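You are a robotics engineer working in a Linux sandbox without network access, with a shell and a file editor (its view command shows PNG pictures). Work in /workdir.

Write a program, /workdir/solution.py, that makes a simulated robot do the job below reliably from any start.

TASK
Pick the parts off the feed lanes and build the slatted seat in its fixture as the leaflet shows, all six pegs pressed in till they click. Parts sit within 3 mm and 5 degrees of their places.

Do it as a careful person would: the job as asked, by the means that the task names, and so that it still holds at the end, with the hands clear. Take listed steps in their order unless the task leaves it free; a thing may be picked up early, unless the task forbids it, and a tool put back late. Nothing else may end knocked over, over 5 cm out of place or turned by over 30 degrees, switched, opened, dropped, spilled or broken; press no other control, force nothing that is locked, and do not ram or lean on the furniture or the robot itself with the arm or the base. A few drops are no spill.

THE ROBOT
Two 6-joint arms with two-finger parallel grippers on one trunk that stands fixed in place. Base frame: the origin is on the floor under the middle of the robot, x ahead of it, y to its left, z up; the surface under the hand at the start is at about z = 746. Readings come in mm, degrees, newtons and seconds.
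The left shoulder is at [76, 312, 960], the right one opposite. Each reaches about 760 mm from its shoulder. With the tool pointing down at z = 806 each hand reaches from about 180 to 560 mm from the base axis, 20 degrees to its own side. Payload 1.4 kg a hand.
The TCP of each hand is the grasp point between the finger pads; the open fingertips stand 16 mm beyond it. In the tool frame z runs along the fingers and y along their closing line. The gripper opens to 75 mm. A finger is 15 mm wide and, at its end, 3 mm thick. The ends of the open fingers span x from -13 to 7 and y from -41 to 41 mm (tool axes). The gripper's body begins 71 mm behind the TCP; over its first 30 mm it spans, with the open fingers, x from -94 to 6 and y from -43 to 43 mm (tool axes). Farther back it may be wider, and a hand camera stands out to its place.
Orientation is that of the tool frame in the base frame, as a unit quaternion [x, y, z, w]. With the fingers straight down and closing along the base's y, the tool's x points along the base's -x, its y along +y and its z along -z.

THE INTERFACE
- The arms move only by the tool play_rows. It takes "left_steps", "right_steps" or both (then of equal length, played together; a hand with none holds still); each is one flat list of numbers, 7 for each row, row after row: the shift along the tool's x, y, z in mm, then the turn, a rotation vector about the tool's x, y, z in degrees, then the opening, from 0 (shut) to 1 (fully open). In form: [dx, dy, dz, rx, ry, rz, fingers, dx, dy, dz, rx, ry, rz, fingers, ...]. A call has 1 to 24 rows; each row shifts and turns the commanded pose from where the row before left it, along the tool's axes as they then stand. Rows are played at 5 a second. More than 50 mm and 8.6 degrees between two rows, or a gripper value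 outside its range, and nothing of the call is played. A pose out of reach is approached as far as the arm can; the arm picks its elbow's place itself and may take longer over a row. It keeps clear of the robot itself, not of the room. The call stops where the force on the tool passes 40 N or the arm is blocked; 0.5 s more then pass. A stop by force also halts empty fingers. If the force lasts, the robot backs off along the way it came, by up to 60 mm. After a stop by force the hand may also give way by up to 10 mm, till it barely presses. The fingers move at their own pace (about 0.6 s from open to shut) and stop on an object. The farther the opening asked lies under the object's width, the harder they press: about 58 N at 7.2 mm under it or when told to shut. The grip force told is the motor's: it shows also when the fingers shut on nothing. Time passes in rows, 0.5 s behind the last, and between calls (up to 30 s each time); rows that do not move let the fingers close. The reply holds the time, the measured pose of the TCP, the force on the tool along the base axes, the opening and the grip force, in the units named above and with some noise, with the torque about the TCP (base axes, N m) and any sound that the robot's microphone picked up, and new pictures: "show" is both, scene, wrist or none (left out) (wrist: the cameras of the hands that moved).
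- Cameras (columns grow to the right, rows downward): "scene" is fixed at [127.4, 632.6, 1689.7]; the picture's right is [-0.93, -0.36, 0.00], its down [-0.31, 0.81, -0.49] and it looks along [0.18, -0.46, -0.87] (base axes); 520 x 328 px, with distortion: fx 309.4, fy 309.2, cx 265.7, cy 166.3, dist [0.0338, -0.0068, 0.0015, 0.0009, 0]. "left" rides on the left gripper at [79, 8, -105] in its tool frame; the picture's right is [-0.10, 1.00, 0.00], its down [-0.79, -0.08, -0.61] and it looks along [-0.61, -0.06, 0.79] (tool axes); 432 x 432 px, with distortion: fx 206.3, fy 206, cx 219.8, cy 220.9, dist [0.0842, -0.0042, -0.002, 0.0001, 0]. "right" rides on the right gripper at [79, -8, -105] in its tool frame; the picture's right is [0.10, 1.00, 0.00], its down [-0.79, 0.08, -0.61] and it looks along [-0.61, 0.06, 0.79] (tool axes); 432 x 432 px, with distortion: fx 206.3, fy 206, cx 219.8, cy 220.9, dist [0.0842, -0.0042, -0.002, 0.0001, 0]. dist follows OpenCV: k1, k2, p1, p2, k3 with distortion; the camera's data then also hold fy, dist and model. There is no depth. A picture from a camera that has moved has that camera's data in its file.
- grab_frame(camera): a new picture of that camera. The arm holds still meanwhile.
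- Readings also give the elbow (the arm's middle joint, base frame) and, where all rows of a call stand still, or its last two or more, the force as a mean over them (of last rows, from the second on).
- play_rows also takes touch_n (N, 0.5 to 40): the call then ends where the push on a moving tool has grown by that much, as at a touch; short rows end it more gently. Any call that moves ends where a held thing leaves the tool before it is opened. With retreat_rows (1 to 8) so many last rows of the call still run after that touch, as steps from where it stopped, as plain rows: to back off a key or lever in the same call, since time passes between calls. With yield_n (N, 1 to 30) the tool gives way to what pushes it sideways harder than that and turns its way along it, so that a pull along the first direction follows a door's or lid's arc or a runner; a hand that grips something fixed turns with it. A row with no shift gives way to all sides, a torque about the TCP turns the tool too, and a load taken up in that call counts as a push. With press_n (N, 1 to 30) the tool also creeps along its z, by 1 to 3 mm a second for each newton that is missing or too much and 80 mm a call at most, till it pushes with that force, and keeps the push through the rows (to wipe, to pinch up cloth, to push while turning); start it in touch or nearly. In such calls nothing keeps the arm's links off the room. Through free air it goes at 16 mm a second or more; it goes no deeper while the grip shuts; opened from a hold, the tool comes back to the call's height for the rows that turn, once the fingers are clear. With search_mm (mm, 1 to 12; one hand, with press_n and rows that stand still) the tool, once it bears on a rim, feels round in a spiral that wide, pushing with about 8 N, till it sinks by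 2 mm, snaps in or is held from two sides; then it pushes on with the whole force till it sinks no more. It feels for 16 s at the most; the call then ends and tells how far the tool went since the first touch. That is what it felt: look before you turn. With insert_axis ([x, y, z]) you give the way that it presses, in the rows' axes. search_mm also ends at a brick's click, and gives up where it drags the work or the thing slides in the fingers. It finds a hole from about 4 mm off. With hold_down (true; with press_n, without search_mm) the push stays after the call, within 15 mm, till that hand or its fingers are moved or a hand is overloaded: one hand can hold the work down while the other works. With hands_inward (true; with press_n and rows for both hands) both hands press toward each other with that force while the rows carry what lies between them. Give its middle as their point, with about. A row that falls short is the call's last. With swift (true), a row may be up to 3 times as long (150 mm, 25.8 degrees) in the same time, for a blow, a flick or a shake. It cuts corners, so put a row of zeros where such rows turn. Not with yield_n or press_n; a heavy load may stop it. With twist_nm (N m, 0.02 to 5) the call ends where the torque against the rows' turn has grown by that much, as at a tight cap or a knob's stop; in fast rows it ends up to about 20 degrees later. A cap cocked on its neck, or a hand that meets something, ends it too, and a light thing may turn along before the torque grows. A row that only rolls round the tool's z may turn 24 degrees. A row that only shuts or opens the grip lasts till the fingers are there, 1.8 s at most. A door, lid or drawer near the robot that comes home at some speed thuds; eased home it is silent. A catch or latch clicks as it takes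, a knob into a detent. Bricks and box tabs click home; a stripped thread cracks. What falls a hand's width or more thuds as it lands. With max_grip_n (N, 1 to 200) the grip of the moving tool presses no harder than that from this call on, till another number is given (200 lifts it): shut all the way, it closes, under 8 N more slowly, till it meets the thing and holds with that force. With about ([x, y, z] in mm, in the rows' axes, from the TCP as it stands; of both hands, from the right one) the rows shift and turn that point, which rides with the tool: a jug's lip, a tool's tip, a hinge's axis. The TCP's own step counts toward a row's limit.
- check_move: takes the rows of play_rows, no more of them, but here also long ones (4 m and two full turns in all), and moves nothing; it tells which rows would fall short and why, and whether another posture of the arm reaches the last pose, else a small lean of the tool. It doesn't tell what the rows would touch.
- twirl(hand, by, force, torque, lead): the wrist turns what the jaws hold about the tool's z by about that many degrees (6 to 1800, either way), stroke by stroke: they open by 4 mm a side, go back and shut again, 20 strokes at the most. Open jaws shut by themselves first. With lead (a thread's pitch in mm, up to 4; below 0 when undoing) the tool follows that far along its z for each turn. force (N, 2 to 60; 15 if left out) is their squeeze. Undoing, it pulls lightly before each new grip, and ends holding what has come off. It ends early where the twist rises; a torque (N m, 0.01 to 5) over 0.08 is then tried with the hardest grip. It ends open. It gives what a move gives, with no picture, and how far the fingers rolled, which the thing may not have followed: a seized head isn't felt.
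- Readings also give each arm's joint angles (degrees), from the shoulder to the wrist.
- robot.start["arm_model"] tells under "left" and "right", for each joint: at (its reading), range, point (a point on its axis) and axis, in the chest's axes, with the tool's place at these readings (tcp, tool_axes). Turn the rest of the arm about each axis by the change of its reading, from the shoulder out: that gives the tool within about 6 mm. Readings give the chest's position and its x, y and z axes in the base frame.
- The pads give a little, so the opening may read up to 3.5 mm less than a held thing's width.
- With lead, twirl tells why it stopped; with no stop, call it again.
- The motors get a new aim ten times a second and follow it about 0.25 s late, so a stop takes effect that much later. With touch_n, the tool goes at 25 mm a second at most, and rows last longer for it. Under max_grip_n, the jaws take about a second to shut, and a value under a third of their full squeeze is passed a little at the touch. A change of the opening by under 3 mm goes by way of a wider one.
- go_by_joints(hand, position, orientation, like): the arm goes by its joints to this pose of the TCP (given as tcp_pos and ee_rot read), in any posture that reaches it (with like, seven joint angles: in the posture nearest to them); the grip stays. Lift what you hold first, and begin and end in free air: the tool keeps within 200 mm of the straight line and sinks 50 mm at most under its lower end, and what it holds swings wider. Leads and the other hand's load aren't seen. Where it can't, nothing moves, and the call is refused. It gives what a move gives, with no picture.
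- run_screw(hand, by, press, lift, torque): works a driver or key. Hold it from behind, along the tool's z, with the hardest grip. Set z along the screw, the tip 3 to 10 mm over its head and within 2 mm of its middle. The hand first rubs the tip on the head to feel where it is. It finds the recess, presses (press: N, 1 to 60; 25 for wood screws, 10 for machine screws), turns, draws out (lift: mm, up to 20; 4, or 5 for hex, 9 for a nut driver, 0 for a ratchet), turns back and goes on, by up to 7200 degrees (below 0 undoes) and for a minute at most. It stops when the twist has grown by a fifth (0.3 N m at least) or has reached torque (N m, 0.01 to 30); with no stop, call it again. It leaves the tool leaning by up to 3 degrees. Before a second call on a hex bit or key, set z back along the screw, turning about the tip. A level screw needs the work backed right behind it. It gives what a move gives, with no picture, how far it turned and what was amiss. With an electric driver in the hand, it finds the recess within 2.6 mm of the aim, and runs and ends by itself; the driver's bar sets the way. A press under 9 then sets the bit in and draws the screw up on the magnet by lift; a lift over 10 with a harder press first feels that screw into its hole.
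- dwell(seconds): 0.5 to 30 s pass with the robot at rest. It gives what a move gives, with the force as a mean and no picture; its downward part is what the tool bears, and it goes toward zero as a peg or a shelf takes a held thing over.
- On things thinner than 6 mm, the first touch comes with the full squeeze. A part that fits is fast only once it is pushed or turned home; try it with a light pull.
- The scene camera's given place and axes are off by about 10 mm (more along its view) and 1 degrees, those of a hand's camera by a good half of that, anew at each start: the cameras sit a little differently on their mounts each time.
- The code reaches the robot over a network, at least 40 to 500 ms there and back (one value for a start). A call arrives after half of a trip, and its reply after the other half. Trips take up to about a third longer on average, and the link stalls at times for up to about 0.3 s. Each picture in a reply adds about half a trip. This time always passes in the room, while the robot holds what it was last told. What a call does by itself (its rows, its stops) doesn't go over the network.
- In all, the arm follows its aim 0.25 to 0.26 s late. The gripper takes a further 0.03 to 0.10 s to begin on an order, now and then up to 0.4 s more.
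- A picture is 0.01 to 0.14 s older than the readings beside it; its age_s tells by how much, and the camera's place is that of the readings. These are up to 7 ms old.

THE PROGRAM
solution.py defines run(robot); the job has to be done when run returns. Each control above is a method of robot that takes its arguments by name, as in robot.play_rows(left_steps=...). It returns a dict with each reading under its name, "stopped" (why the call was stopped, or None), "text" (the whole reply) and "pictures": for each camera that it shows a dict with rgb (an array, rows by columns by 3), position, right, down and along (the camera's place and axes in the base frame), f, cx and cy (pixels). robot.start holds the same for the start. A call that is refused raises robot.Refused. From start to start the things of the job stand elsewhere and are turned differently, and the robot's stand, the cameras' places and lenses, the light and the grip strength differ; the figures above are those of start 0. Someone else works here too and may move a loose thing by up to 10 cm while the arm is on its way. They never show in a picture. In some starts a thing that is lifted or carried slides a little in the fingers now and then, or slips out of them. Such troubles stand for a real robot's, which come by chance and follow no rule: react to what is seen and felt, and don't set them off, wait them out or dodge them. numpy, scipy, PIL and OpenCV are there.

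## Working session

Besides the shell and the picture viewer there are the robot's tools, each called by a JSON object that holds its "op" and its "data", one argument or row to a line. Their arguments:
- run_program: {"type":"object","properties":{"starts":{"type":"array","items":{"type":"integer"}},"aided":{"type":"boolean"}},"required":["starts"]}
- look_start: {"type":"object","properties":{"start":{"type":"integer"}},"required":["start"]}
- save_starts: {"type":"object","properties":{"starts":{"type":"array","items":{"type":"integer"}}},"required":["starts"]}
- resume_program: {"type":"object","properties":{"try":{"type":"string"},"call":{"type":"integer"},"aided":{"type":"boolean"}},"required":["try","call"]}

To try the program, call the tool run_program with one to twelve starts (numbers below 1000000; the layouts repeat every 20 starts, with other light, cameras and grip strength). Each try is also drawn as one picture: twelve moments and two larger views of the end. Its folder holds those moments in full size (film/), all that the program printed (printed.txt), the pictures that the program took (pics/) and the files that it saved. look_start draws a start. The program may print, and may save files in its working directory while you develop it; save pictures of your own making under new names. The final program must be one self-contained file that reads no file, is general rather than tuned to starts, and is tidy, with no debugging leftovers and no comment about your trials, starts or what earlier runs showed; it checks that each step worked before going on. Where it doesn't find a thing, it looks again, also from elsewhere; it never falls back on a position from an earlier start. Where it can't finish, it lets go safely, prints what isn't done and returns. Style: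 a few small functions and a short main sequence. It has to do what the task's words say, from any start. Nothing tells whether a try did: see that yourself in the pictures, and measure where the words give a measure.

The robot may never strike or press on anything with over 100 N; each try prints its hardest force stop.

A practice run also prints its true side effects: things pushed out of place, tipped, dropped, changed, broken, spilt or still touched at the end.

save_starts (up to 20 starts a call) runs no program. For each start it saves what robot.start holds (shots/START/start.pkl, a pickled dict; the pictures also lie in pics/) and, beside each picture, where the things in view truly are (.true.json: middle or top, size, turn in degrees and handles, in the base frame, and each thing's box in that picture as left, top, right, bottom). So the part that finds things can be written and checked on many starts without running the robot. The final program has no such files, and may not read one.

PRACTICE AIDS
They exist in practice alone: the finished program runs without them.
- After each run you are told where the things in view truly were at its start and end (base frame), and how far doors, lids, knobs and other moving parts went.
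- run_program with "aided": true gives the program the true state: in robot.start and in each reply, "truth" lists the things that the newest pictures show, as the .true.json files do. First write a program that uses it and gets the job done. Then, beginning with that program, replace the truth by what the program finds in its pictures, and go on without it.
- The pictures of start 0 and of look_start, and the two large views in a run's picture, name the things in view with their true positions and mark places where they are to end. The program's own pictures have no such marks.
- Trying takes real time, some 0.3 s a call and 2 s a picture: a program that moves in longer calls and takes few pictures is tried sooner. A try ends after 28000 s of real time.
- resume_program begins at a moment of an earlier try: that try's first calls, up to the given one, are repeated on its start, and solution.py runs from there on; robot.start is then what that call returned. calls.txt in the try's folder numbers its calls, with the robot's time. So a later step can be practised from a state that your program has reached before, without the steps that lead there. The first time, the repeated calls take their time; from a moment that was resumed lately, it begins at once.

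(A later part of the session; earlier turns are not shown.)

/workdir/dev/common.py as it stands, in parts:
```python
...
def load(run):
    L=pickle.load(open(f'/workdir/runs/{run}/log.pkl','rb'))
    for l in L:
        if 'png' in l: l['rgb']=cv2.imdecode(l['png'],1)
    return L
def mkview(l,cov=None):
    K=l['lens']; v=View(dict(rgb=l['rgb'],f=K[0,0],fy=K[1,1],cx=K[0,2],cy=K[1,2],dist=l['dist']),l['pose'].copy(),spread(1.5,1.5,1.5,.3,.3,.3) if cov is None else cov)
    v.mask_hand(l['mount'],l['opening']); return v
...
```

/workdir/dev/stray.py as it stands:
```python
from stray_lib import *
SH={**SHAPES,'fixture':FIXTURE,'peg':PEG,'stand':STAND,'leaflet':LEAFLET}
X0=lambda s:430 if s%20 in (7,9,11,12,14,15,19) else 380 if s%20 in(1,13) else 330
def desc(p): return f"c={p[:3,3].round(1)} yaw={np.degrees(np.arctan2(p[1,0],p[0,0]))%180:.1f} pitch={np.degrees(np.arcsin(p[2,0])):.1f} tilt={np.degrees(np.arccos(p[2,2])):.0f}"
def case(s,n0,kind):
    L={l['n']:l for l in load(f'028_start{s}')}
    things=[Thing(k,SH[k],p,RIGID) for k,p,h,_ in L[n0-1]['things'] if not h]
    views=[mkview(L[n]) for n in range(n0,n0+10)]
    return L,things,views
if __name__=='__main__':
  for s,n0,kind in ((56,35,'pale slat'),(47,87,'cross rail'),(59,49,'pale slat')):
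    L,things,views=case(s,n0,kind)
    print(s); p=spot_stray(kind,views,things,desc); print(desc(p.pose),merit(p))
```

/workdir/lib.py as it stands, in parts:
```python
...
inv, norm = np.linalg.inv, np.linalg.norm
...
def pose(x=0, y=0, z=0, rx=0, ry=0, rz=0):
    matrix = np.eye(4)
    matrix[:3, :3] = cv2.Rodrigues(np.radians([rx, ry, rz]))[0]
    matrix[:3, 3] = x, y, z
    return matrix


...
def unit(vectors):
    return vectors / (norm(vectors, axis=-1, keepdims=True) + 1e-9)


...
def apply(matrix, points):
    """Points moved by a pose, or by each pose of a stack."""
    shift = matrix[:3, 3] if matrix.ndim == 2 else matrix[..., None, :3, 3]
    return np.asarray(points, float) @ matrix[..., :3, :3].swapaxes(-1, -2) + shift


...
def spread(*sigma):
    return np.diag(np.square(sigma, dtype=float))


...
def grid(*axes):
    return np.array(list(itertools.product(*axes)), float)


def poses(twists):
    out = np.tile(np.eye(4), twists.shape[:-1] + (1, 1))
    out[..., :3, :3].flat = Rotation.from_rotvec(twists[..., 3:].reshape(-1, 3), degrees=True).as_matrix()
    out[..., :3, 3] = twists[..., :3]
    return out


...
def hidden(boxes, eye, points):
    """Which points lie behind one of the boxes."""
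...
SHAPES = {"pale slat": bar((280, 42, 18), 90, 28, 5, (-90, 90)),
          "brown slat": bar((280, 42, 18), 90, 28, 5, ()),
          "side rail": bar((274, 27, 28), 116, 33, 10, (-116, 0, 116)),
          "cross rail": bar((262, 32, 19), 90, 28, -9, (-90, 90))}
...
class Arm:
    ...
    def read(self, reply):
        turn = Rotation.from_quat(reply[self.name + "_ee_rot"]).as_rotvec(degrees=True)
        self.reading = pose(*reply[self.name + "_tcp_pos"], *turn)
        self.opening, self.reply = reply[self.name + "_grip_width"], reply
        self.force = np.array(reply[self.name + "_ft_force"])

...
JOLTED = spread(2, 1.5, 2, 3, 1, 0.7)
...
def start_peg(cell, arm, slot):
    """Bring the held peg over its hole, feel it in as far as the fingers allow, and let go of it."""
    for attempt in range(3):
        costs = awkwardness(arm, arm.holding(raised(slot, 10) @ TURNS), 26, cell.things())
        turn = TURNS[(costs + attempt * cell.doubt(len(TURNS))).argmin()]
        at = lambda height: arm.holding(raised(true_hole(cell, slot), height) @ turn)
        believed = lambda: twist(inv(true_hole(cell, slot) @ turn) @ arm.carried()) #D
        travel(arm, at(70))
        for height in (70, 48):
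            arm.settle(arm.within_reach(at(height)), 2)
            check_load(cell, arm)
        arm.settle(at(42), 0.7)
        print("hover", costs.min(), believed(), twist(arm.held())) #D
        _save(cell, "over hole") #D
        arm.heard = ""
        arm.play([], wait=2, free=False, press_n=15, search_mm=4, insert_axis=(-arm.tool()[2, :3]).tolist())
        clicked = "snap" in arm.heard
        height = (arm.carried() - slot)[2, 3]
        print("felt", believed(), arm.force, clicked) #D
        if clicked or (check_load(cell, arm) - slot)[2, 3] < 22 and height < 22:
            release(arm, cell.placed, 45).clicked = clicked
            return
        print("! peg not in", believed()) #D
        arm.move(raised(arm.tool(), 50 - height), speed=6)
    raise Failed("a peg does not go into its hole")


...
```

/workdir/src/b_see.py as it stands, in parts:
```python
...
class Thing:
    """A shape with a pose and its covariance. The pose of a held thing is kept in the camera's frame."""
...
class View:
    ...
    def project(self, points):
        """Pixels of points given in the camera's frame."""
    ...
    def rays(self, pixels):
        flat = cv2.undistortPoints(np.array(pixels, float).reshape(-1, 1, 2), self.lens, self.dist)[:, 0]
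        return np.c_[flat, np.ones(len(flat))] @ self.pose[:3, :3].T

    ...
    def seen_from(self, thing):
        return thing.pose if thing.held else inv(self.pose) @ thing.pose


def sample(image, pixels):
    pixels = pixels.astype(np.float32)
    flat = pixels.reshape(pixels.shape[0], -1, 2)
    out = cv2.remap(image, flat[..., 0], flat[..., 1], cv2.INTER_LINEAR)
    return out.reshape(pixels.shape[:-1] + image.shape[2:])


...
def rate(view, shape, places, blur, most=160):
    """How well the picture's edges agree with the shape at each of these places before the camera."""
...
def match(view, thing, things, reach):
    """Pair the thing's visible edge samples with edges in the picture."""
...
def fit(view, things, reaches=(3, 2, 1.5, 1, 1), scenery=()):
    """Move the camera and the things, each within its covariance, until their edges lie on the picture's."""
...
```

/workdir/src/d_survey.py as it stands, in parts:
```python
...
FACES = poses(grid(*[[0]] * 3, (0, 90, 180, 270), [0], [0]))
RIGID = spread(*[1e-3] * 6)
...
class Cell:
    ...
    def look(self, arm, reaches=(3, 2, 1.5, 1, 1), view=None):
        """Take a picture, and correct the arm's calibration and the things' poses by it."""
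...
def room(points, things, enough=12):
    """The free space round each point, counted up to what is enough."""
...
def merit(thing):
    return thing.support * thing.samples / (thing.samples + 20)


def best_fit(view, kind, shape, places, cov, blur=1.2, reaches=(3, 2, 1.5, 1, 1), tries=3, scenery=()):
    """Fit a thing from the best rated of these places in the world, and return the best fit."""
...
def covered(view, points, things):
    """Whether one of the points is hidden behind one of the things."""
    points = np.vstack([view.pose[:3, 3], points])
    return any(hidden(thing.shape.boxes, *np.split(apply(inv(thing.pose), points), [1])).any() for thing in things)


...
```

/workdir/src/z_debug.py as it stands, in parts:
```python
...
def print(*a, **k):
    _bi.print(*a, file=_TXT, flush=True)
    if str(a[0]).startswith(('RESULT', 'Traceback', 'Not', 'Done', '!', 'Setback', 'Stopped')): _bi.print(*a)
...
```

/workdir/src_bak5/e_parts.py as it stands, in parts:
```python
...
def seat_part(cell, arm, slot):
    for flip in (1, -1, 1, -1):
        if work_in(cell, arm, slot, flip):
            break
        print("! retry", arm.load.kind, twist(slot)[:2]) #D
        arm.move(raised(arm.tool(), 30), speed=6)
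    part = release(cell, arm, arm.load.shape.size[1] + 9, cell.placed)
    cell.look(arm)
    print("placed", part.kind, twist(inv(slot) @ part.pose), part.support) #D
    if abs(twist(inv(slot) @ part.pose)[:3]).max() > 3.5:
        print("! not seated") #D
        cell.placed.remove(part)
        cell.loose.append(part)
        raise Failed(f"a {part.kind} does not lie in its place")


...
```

```bash
cd /workdir/dev; cat > stray_lib.py <<'E'
from common import *
import time
def stray_wood(view, things):
    """A map of the view: 1 for wood that the things do not account for, a little for their own, -1 for all else."""
    votes = np.where(view.wooden, 1, -1) * view.clear
    pixels = np.argwhere(votes > 0)
    eye, ends = view.pose[:3, 3], view.pose[:3, 3] + 900 * view.rays(pixels[:, ::-1])
    for thing in things:
        if thing.kind not in ("fixture", "stand"):
            boxes, back = thing.shape.boxes + [[-2], [2]], inv(thing.pose)
            votes[tuple(pixels[hidden(boxes, apply(back, eye), apply(back, ends))].T)] = 0.25
    return votes.astype(np.float32)


def wood_votes(maps, points):
    return sum(sample(votes, view.pixels(points)) for view, votes in maps)


def stray_places(shape, maps, things, rng, count=30000):
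    """Random poses of a part that run through the spots where the views agree on stray wood, the best first."""
    spots = grid(range(-200, 300, 8), range(-480, 560, 8), range(0, 90, 10))
    spots = spots[np.argsort(-wood_votes(maps, spots.reshape(-1, 9, 3)).ravel())[:3000]]
    spots = rng.choice(spots[room(spots, things) > 4][:600], count)
    places = poses(np.c_[spots, np.zeros((count, 2)), rng.uniform(0, 180, count)])
    places = places @ poses(rng.normal(size=(count, 6)) * [0, 0, 0, 0, 8, 0])
    places = places @ poses(rng.uniform(-1, 1, (count, 6)) * [120, 0, 0, 180, 0, 0])
    axis = grid(np.linspace(-0.45, 0.45, 8), [0], [0]) * shape.size
    return places[np.argsort(-wood_votes(maps, apply(places, axis)).mean(1))]


def narrow_down(shape, places, maps, things, rng, sizes, count):
    """Search on from the best of these places, in ever smaller random steps, for the pose that suits the views."""
    body = grid(np.linspace(-0.47, 0.47, 10), (-0.35, 0.35), (-0.3, 0.3)) * shape.size
    for size in sizes:
        places = np.vstack([places, rng.choice(places, count) @ poses(size * rng.normal(size=(count, 6)) * STEP)])
        free = room(apply(places, body), things)
        score = (wood_votes(maps, apply(places, body)).mean(1) + 0.5 * np.minimum(free, 0).mean(1) - 0.03 * free.min(1).clip(5)
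                 + sum(rate(view, shape, inv(view.pose) @ places, 1 + size / 2, 50) for view, _ in maps))
        places = places[np.argsort(-score)[:count // 30]]
    return places

STEP=[4, 0.7, 0.7, 3, 0.5, 0.4]
def fit_to_views(part, views, things):
    seen = []
    for view in views * 2:
        seen.append(Thing(part.kind, part.shape, inv(view.pose) @ part.pose, part.cov + spread(1, 0.7, 0.7, 1, 0.2, 0.2), True))
        fit(view, seen[-1:], scenery=things)
        part.pose, part.cov = view.pose @ seen[-1].pose, seen[-1].cov
    seen = seen[len(views):]
    part.samples = sum(one.samples for one in seen)
    part.support = sum(one.support * one.samples for one in seen) / (part.samples + 1)
    return part


def spot_stray(kind, views, things, dbg=None):
    shape, rng = SHAPES[kind], np.random.default_rng(0)
    t0=time.time()
    maps = [(view, stray_wood(view, things)) for view in views]
    places = stray_places(shape, maps, things, rng)[:2000]
    near = lambda view: sample(view.clear, view.pixels(places[None, :, :3, 3])).mean() / norm(view.pose - places, axis=(1, 2)).mean()
    maps = sorted(maps, key=lambda pair: -near(pair[0]))[:4]
    t1=time.time()
    places = narrow_down(shape, places, maps, things, rng, (4, 4, 3), 900)
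    if dbg: print('   ', dbg(places[0]))
    t2=time.time()
    faces = [narrow_down(shape, places @ face, maps, things, rng, (3, 2, 1), 300)[0] for face in FACES]
    fits = [fit_to_views(Thing(kind, shape, at, JOLTED), [view for view, _ in maps], things) for at in faces]
    if dbg: print('    faces',[float(round(merit(f),2)) for f in fits],'t',np.diff([t0,t1,t2,time.time()]).round(1))
    return max(fits,key=merit)
E
python3 stray.py; grep -n "Setback" ../runs/028_*/trace.txt | cut -c1-120 | awk -F: '{c[$1]++} c[$1]<=2'
```

```text
56
    c=[-18.3 224.   48.4] yaw=8.7 pitch=2.0 tilt=25
    faces [0.92, 0.54, 0.79, 0.55] t [3.9 2.6 3.3]
c=[-17.9 224.8  50.1] yaw=8.9 pitch=2.9 tilt=24 0.9199433072397923
47
    c=[ 52.7 145.2  25.6] yaw=78.2 pitch=-6.3 tilt=19
    faces [0.36, 0.55, 0.37, 0.43] t [2.  2.6 3.1]
c=[ 40.9 174.1  51.9] yaw=81.2 pitch=-7.2 tilt=129 0.5514522846325169
59
    c=[ 4.7  3.3 15.6] yaw=90.1 pitch=0.9 tilt=6
    faces [0.74, 0.6, 0.79, 0.73] t [2.2 1.9 2.1]
c=[ 5.8  0.3 12.8] yaw=89.2 pitch=0.7 tilt=163 0.7878466267092111
../runs/028_start40/trace.txt:534:Setback: a peg does not go into its hole.
../runs/028_start44/trace.txt:138:Setback: a pale slat does not lie in its place.
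../runs/028_start44/trace.txt:283:Setback: a pale slat does not lie in its place.
../runs/028_start47/trace.txt:338:Setback: the cross rail slipped out of the fingers.
../runs/028_start47/trace.txt:386:Setback: no cross rail was found.
../runs/028_start48/trace.txt:551:Setback: a peg does not click.
../runs/028_start48/trace.txt:689:Setback: a peg does not click.
../runs/028_start51/trace.txt:113:Setback: the pale slat slipped out of the fingers.
../runs/028_start52/trace.txt:234:Setback: a brown slat does not lie in its place.
../runs/028_start52/trace.txt:285:Setback: no brown slat was found.
../runs/028_start53/trace.txt:156:Setback: a pale slat does not lie in its place.
../runs/028_start53/trace.txt:285:Setback: a pale slat does not lie in its place.
../runs/028_start55/trace.txt:221:Setback: a side rail is no longer where it was seen.
../runs/028_start55/trace.txt:411:Setback: a cross rail does not lie in its place.
../runs/028_start56/trace.txt:116:Setback: the pale slat slipped out of the fingers.
../runs/028_start56/trace.txt:148:Setback: a pale slat is no longer where it was seen.
../runs/028_start57/trace.txt:252:Setback: a brown slat does not lie in its place.
../runs/028_start57/trace.txt:303:Setback: no brown slat was found.
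../runs/028_start58/trace.txt:386:Setback: a cross rail does not lie in its place.
../runs/028_start58/trace.txt:517:Setback: a cross rail does not lie in its place.
../runs/028_start59/trace.txt:176:Setback: the pale slat slipped out of the fingers.
../runs/028_start59/trace.txt:229:Setback: no pale slat was found.
```

```bash
cd /workdir/dev; python3 - <<'E'
s=open('stray_lib.py').read()
s=s.replace('''    axis = grid(np.linspace(-0.45, 0.45, 8), [0], [0]) * shape.size
    return places[np.argsort(-wood_votes(maps, apply(places, axis)).mean(1))]
''','''    return places[np.argsort(-wood_cover(shape, places, maps, grid(np.linspace(-0.45, 0.45, 8), [0], [0])))]
''')
s=s.replace('''def stray_places(''','''def wood_cover(shape, places, maps, body):
    """How well a part at each of these places would fill a strip of stray wood, up to that strip's ends."""
    beyond = wood_votes(maps, apply(places, grid((-0.6, -0.54, 0.54, 0.6), [0], [0]) * shape.size))
    return wood_votes(maps, apply(places, body * shape.size)).mean(1) - 0.3 * beyond.clip(0).mean(1)


def stray_places(''')
s=s.replace('''(-0.3, 0.3)) * shape.size
''','''(-0.3, 0.3))
''').replace("room(apply(places, body), things)","room(apply(places, body * shape.size), things)").replace("wood_votes(maps, apply(places, body)).mean(1) +","wood_cover(shape, places, maps, body) +")
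s=s.replace('''    faces = [narrow_down(shape, places @ face, maps, things, rng, (3, 2, 1), 300)[0] for face in FACES]
''','''    shifts = poses(grid(range(-90, 91, 4), [0], [0], (-20, -10, 0, 10, 20), [0], [0]))
    faces = [narrow_down(shape, places[0] @ shifts @ face, maps, things, rng, (2, 2, 1, 1), 240)[0] for face in FACES]
''')
open('stray_lib.py','w').write(s)
E
cat > stray2.py <<'E'
from stray import *
import re
def truth_of(L,n0,s):
    T={}
    for n in range(n0,n0+10):
        for t in L[n]['truth'] or []: T[t['name']]=t
    return T
for s,n0,kind in ((56,35,'pale slat'),(47,87,'cross rail'),(59,49,'pale slat')):
    L,things,views=case(s,n0,kind)
    print(s); p=spot_stray(kind,views,things,desc); print(desc(p.pose),merit(p))
for s in (44,52,53,55,57,58):
    txt=open(f'/workdir/runs/028_start{s}/trace.txt').read()
    m=re.search(r'placed ([a-z ]+) (\[.*?\]).*\n! not seated\nSetback.*?look(\d+)',txt,re.S) 
    i=txt.index('! not seated'); kind=re.findall(r'placed ([a-z]+ [a-z]+)',txt[:i])[-1]; n0=int(re.search(r'look(\d+)',txt[i:]).group(1))
    L,things,views=case(s,n0,kind)
    k=max(j for j,t in enumerate(things) if t.kind==kind and norm(t.pose[:2,3])<160); gone=things.pop(k)
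    print(s,kind,'believed',desc(gone.pose)); p=spot_stray(kind,views,things,desc); print(desc(p.pose),merit(p))
    print('   truth',[(np.round(np.array(t['centre'])-[X0(s),50,750],1).tolist(),t['yaw'],t['tilt']) for t in truth_of(L,n0,s).values() if 'centre' in t and norm(np.array(t['centre'])-[X0(s),50,750]-p.pose[:3,3])<25])
E
python3 stray2.py
```

```text
56
    c=[-18.5 222.8  51.6] yaw=9.9 pitch=3.9 tilt=7
    faces [0.92, 0.36, 0.79, 0.57] t [4.  2.9 4.3]
c=[-17.9 224.8  50. ] yaw=8.9 pitch=2.9 tilt=24 0.922424604949781
47
    c=[ 54.3 140.6  21.7] yaw=77.4 pitch=-7.5 tilt=22
    faces [0.36, 0.56, 0.75, 0.5] t [2.3 3.  4.5]
c=[ 56.4 199.1  24.7] yaw=79.5 pitch=-9.4 tilt=170 0.7468465028452874
59
    c=[ 7.7 16.8  8.8] yaw=91.8 pitch=6.0 tilt=7
    faces [0.61, 0.82, 0.7, 0.65] t [3.4 2.7 2.7]
c=[9.1 3.9 9.7] yaw=90.8 pitch=4.8 tilt=147 0.8227040755799842
44 pale slat believed c=[-114.5   -1.2   35.7] yaw=89.5 pitch=2.2 tilt=2
    c=[-110.5   -5.3   15.6] yaw=88.9 pitch=-3.6 tilt=156
    faces [0.58, 0.64, 0.69, 0.52] t [2.6 1.8 2.4]
c=[-111.1    0.1   13.6] yaw=89.4 pitch=0.1 tilt=13 0.6889698113766084
   truth []
52 brown slat believed c=[58.2 -4.2  9.3] yaw=90.4 pitch=3.4 tilt=4
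    c=[49.7  0.8 19. ] yaw=90.0 pitch=-2.0 tilt=164
    faces [0.78, 0.52, 0.28, 0.65] t [2.7 1.9 2.7]
c=[58.1 -4.7 13.5] yaw=89.8 pitch=-2.3 tilt=178 0.776580892884854
   truth []
53 pale slat believed c=[-116.9    5.1   31.7] yaw=90.0 pitch=4.6 tilt=5
    c=[-115.5    5.4   11.7] yaw=89.5 pitch=-5.1 tilt=175
    faces [0.7, 0.55, 0.84, 0.61] t [2.7 2.4 2.7]
c=[-115.5    4.    12.3] yaw=89.7 pitch=1.0 tilt=1 0.843467267047664
   truth []
55 cross rail believed c=[117.6  -8.5  71.2] yaw=90.2 pitch=5.1 tilt=5Traceback (most recent call last):
  File "/workdir/dev/stray2.py", line 17, in <module>
    print(s,kind,'believed',desc(gone.pose)); p=spot_stray(kind,views,things,desc); print(desc(p.pose),merit(p))
                                                ~~~~~~~~~~^^^^^^^^^^^^^^^^^^^^^^^^
  File "/workdir/dev/stray_lib.py", line 63, in spot_stray
    maps = [(view, stray_wood(view, things)) for view in views]
                   ~~~~~~~~~~^^^^^^^^^^^^^^
  File "/workdir/dev/stray_lib.py", line 7, in stray_wood
    eye, ends = view.pose[:3, 3], view.pose[:3, 3] + 900 * view.rays(pixels[:, ::-1])
                                                           ~~~~~~~~~^^^^^^^^^^^^^^^^^
  File "/workdir/lib.py", line 260, in rays
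    flat = cv2.undistortPoints(np.array(pixels, float).reshape(-1, 1, 2), self.lens, self.dist)[:, 0]
           ~~~~~~~~~~~~~~~~~~~^^^^^^^^^^^^^^^^^^^^^^^^^^^^^^^^^^^^^^^^^^^^^^^^^^^^^^^^^^^^^^^^^
cv2.error: OpenCV(4.12.0) /io/opencv/modules/calib3d/src/undistort.dispatch.cpp:347: error: (-215:Assertion failed) CV_IS_MAT(_src) && CV_IS_MAT(_dst) && (_src->rows == 1 || _src->cols == 1) && (_dst->rows == 1 || _dst->cols == 1) && _src->cols + _src->rows - 1 == _dst->rows + _dst->cols - 1 && (CV_MAT_TYPE(_src->type) == CV_32FC2 || CV_MAT_TYPE(_src->type) == CV_64FC2) && (CV_MAT_TYPE(_dst->type) == CV_32FC2 || CV_MAT_TYPE(_dst->type) == CV_64FC2) in function 'cvUndistortPointsInternal'
```

```bash
cd /workdir/dev; cat > faces.py <<'E'
from stray import *
import re,collections
R=collections.defaultdict(list)
for s in (40,47,48,51,55,58):
    txt=open(f'/workdir/runs/028_start{s}/trace.txt').read().split('\n')
    L={l['n']:l for l in load(f'028_start{s}')}
    for i,line in enumerate(txt):
        if line.startswith('placed '):
            kind=' '.join(line.split()[1:3]); n=int(re.search(r'look(\d+)',txt[i-1]).group(1))
            if txt[i+1].startswith('! not'): continue
            l=L[n]; v=mkview(l); things=[Thing(k,SH[k],p,RIGID) for k,p,h,_ in l['things'] if not h]
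            k=max(j for j,t in enumerate(things) if t.kind==kind and norm(t.pose[:2,3])<160); t=things.pop(k)
            ms=[merit(best_fit(v,kind,t.shape,(t.pose@f)[None],JOLTED,scenery=things)) for f in FACES]
            R[kind].append([ms[0]]+[ms[0]-m for m in ms[1:]])
for k,v in R.items(): print(k,len(v)); print(np.percentile(v,[0,10,50],axis=0).round(2))
print(l['truth'][0])
E
python3 faces.py
```

```text
pale slat 18
[[ 0.76  0.61 -0.02  0.58]
 [ 0.82  0.64 -0.01  0.65]
 [ 0.84  0.72  0.05  0.72]]
brown slat 12
[[ 0.65  0.41 -0.    0.35]
 [ 0.72  0.45  0.    0.51]
 [ 0.77  0.67  0.04  0.66]]
side rail 12
[[0.78 0.08 0.06 0.04]
 [0.79 0.1  0.06 0.09]
 [0.87 0.13 0.07 0.13]]
cross rail 8
[[ 0.58  0.12 -0.13  0.26]
 [ 0.67  0.2   0.02  0.27]
 [ 0.76  0.31  0.1   0.31]]
{'name': 'pale seat slat', 'centre': [446.0, 50.0, 759.0], 'size': [280.0, 42.0, 18.0], 'yaw': -90.0, 'tilt': 0, 'foot_top_z': [750.0, 768.0]}
```

```bash
cd /workdir/dev; python3 - <<'E'
s=open('faces.py').read()
s=s.replace("ms=[merit(best_fit(v,kind,t.shape,(t.pose@f)[None],JOLTED,scenery=things)) for f in FACES]","""fs=[best_fit(v,kind,t.shape,(t.pose@f)[None],JOLTED,scenery=things) for f in FACES]
            def ev(f):
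                m=match(v,f,[f]+things,1)
                if not m: return 0
                px=v.project(apply(v.seen_from(f),m[0])); return ((m[3]>0)&(norm(px-m[1],axis=1)<.9)).sum()-0.4*len(px)
            ms=[ev(f) for f in fs]""")
open('faces2.py','w').write(s)
E
python3 faces2.py
```

```text
pale slat 18
[[ 74.8   90.6   23.    86.8 ]
 [ 77.88  96.56  24.82  95.66]
 [ 92.8  116.1   32.1  118.  ]]
brown slat 12
[[43.6  61.   12.   59.8 ]
 [49.88 65.14 12.94 72.72]
 [68.7  94.6  17.8  94.9 ]]
side rail 12
[[61.8  27.2  18.6  25.  ]
 [65.36 28.34 19.82 28.1 ]
 [90.8  34.4  21.   34.3 ]]
cross rail 8
[[ 36.2   36.2  -10.8   34.4 ]
 [ 46.7   37.04  -4.64  40.  ]
 [ 62.4   53.8   26.    50.8 ]]
{'name': 'pale seat slat', 'centre': [446.0, 50.0, 759.0], 'size': [280.0, 42.0, 18.0], 'yaw': -90.0, 'tilt': 0, 'foot_top_z': [750.0, 768.0]}
```

```bash
cd /workdir; for r in runs/027_* runs/028_*; do awk '/^leaflet/{exit} /^part /{print $2,$4}' $r/trace.txt; done | sort -k2 -n | awk '{a[$1]=a[$1]" "$2} END{for(k in a) print k, substr(a[k],1,60)}'; cat > dev/pegcol.py <<'E'
from stray import *
import collections
R=collections.defaultdict(list)
for s in (40,47,48,51,55,58):
    for l in load(f'028_start{s}')[60::3]:
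        v=mkview(l)
        rgb=(v.smooth/unit(v.rgb[-30:,150:-150].mean((0,1)))/3**.5).astype('f4')
        ths=[Thing(k,SH[k],v.pose@p if h else p,RIGID) for k,p,h,sup in l['things']]
        for t,(k,p,h,sup) in zip(ths,l['things']):
            if sup<.6 or norm(t.pose[:3,3]-v.pose[:3,3])>300: continue
            P={'peg':grid((-3,0,3),(-3,0,3),[0]),'brown slat':grid((-50,-20,20,50),(-10,10),[9.5])}.get(k)
            if P is None: continue
            P=apply(t.pose,P); px=v.pixels(P); ok=(sample(v.clear,px[None])[0]>.9)&np.array([not covered(v,q[None],[o for o in ths if o is not t]) for q in P])
            if ok.sum()>3:
                r,g,b=np.median(sample(rgb,px[None])[0][ok],axis=0); R[s,k].append([r,g,b,100*(r-g)/(r+g+20),100*(g-b)/(r-b+1)])
for k,v in sorted(R.items()): print(k,len(v),*np.percentile(v,[5,50,95],axis=0).T.round(0).astype(int))
E
cd dev; python3 pegcol.py
```

```text
side  0.77 0.78 0.78 0.79 0.79 0.79 0.8 0.8 0.8 0.8 0.8 0.8 0.81 
cross  0.79 0.8 0.81 0.81 0.81 0.82 0.82 0.83 0.84 0.85 0.85 0.85 
brown  0.67 0.71 0.72 0.73 0.73 0.73 0.74 0.75 0.75 0.76 0.76 0.76
pale  0.69 0.69 0.69 0.7 0.7 0.7 0.7 0.7 0.71 0.71 0.72 0.72 0.72
(40, 'brown slat') 27 [ 70 110 140] [ 55  82 113] [ 47  64 103] [ 9 12 15] [24 33 36]
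(40, 'peg') 42 [ 66 104 122] [48 78 95] [40 64 87] [ 9 13 15] [25 32 36]
(47, 'brown slat') 6 [ 92 128 143] [ 71  94 110] [62 74 94] [11 13 15] [26 33 36]
(47, 'peg') 39 [ 98 113 133] [73 85 96] [57 71 79] [10 14 15] [30 33 35]
(48, 'brown slat') 26 [ 67  94 134] [ 49  71 106] [38 60 95] [ 9 12 14] [23 33 37]
(48, 'peg') 43 [ 63  93 126] [49 68 94] [42 58 83] [ 9 13 15] [27 33 37]
(51, 'brown slat') 21 [ 90 107 125] [ 64  85 101] [50 65 90] [ 8 14 15] [29 33 38]
(51, 'peg') 34 [ 51  94 117] [42 71 90] [40 59 76] [ 7 11 14] [20 34 38]
(55, 'brown slat') 13 [ 97 112 144] [ 74  87 102] [62 74 81] [11 11 16] [29 32 37]
(55, 'peg') 44 [ 70 109 135] [ 53  81 100] [44 65 85] [10 13 15] [30 33 37]
(58, 'brown slat') 19 [ 72 102 125] [55 73 91] [45 59 80] [12 15 17] [29 34 36]
(58, 'peg') 53 [ 65 100 130] [ 50  76 100] [43 63 87] [10 13 15] [26 33 35]
```

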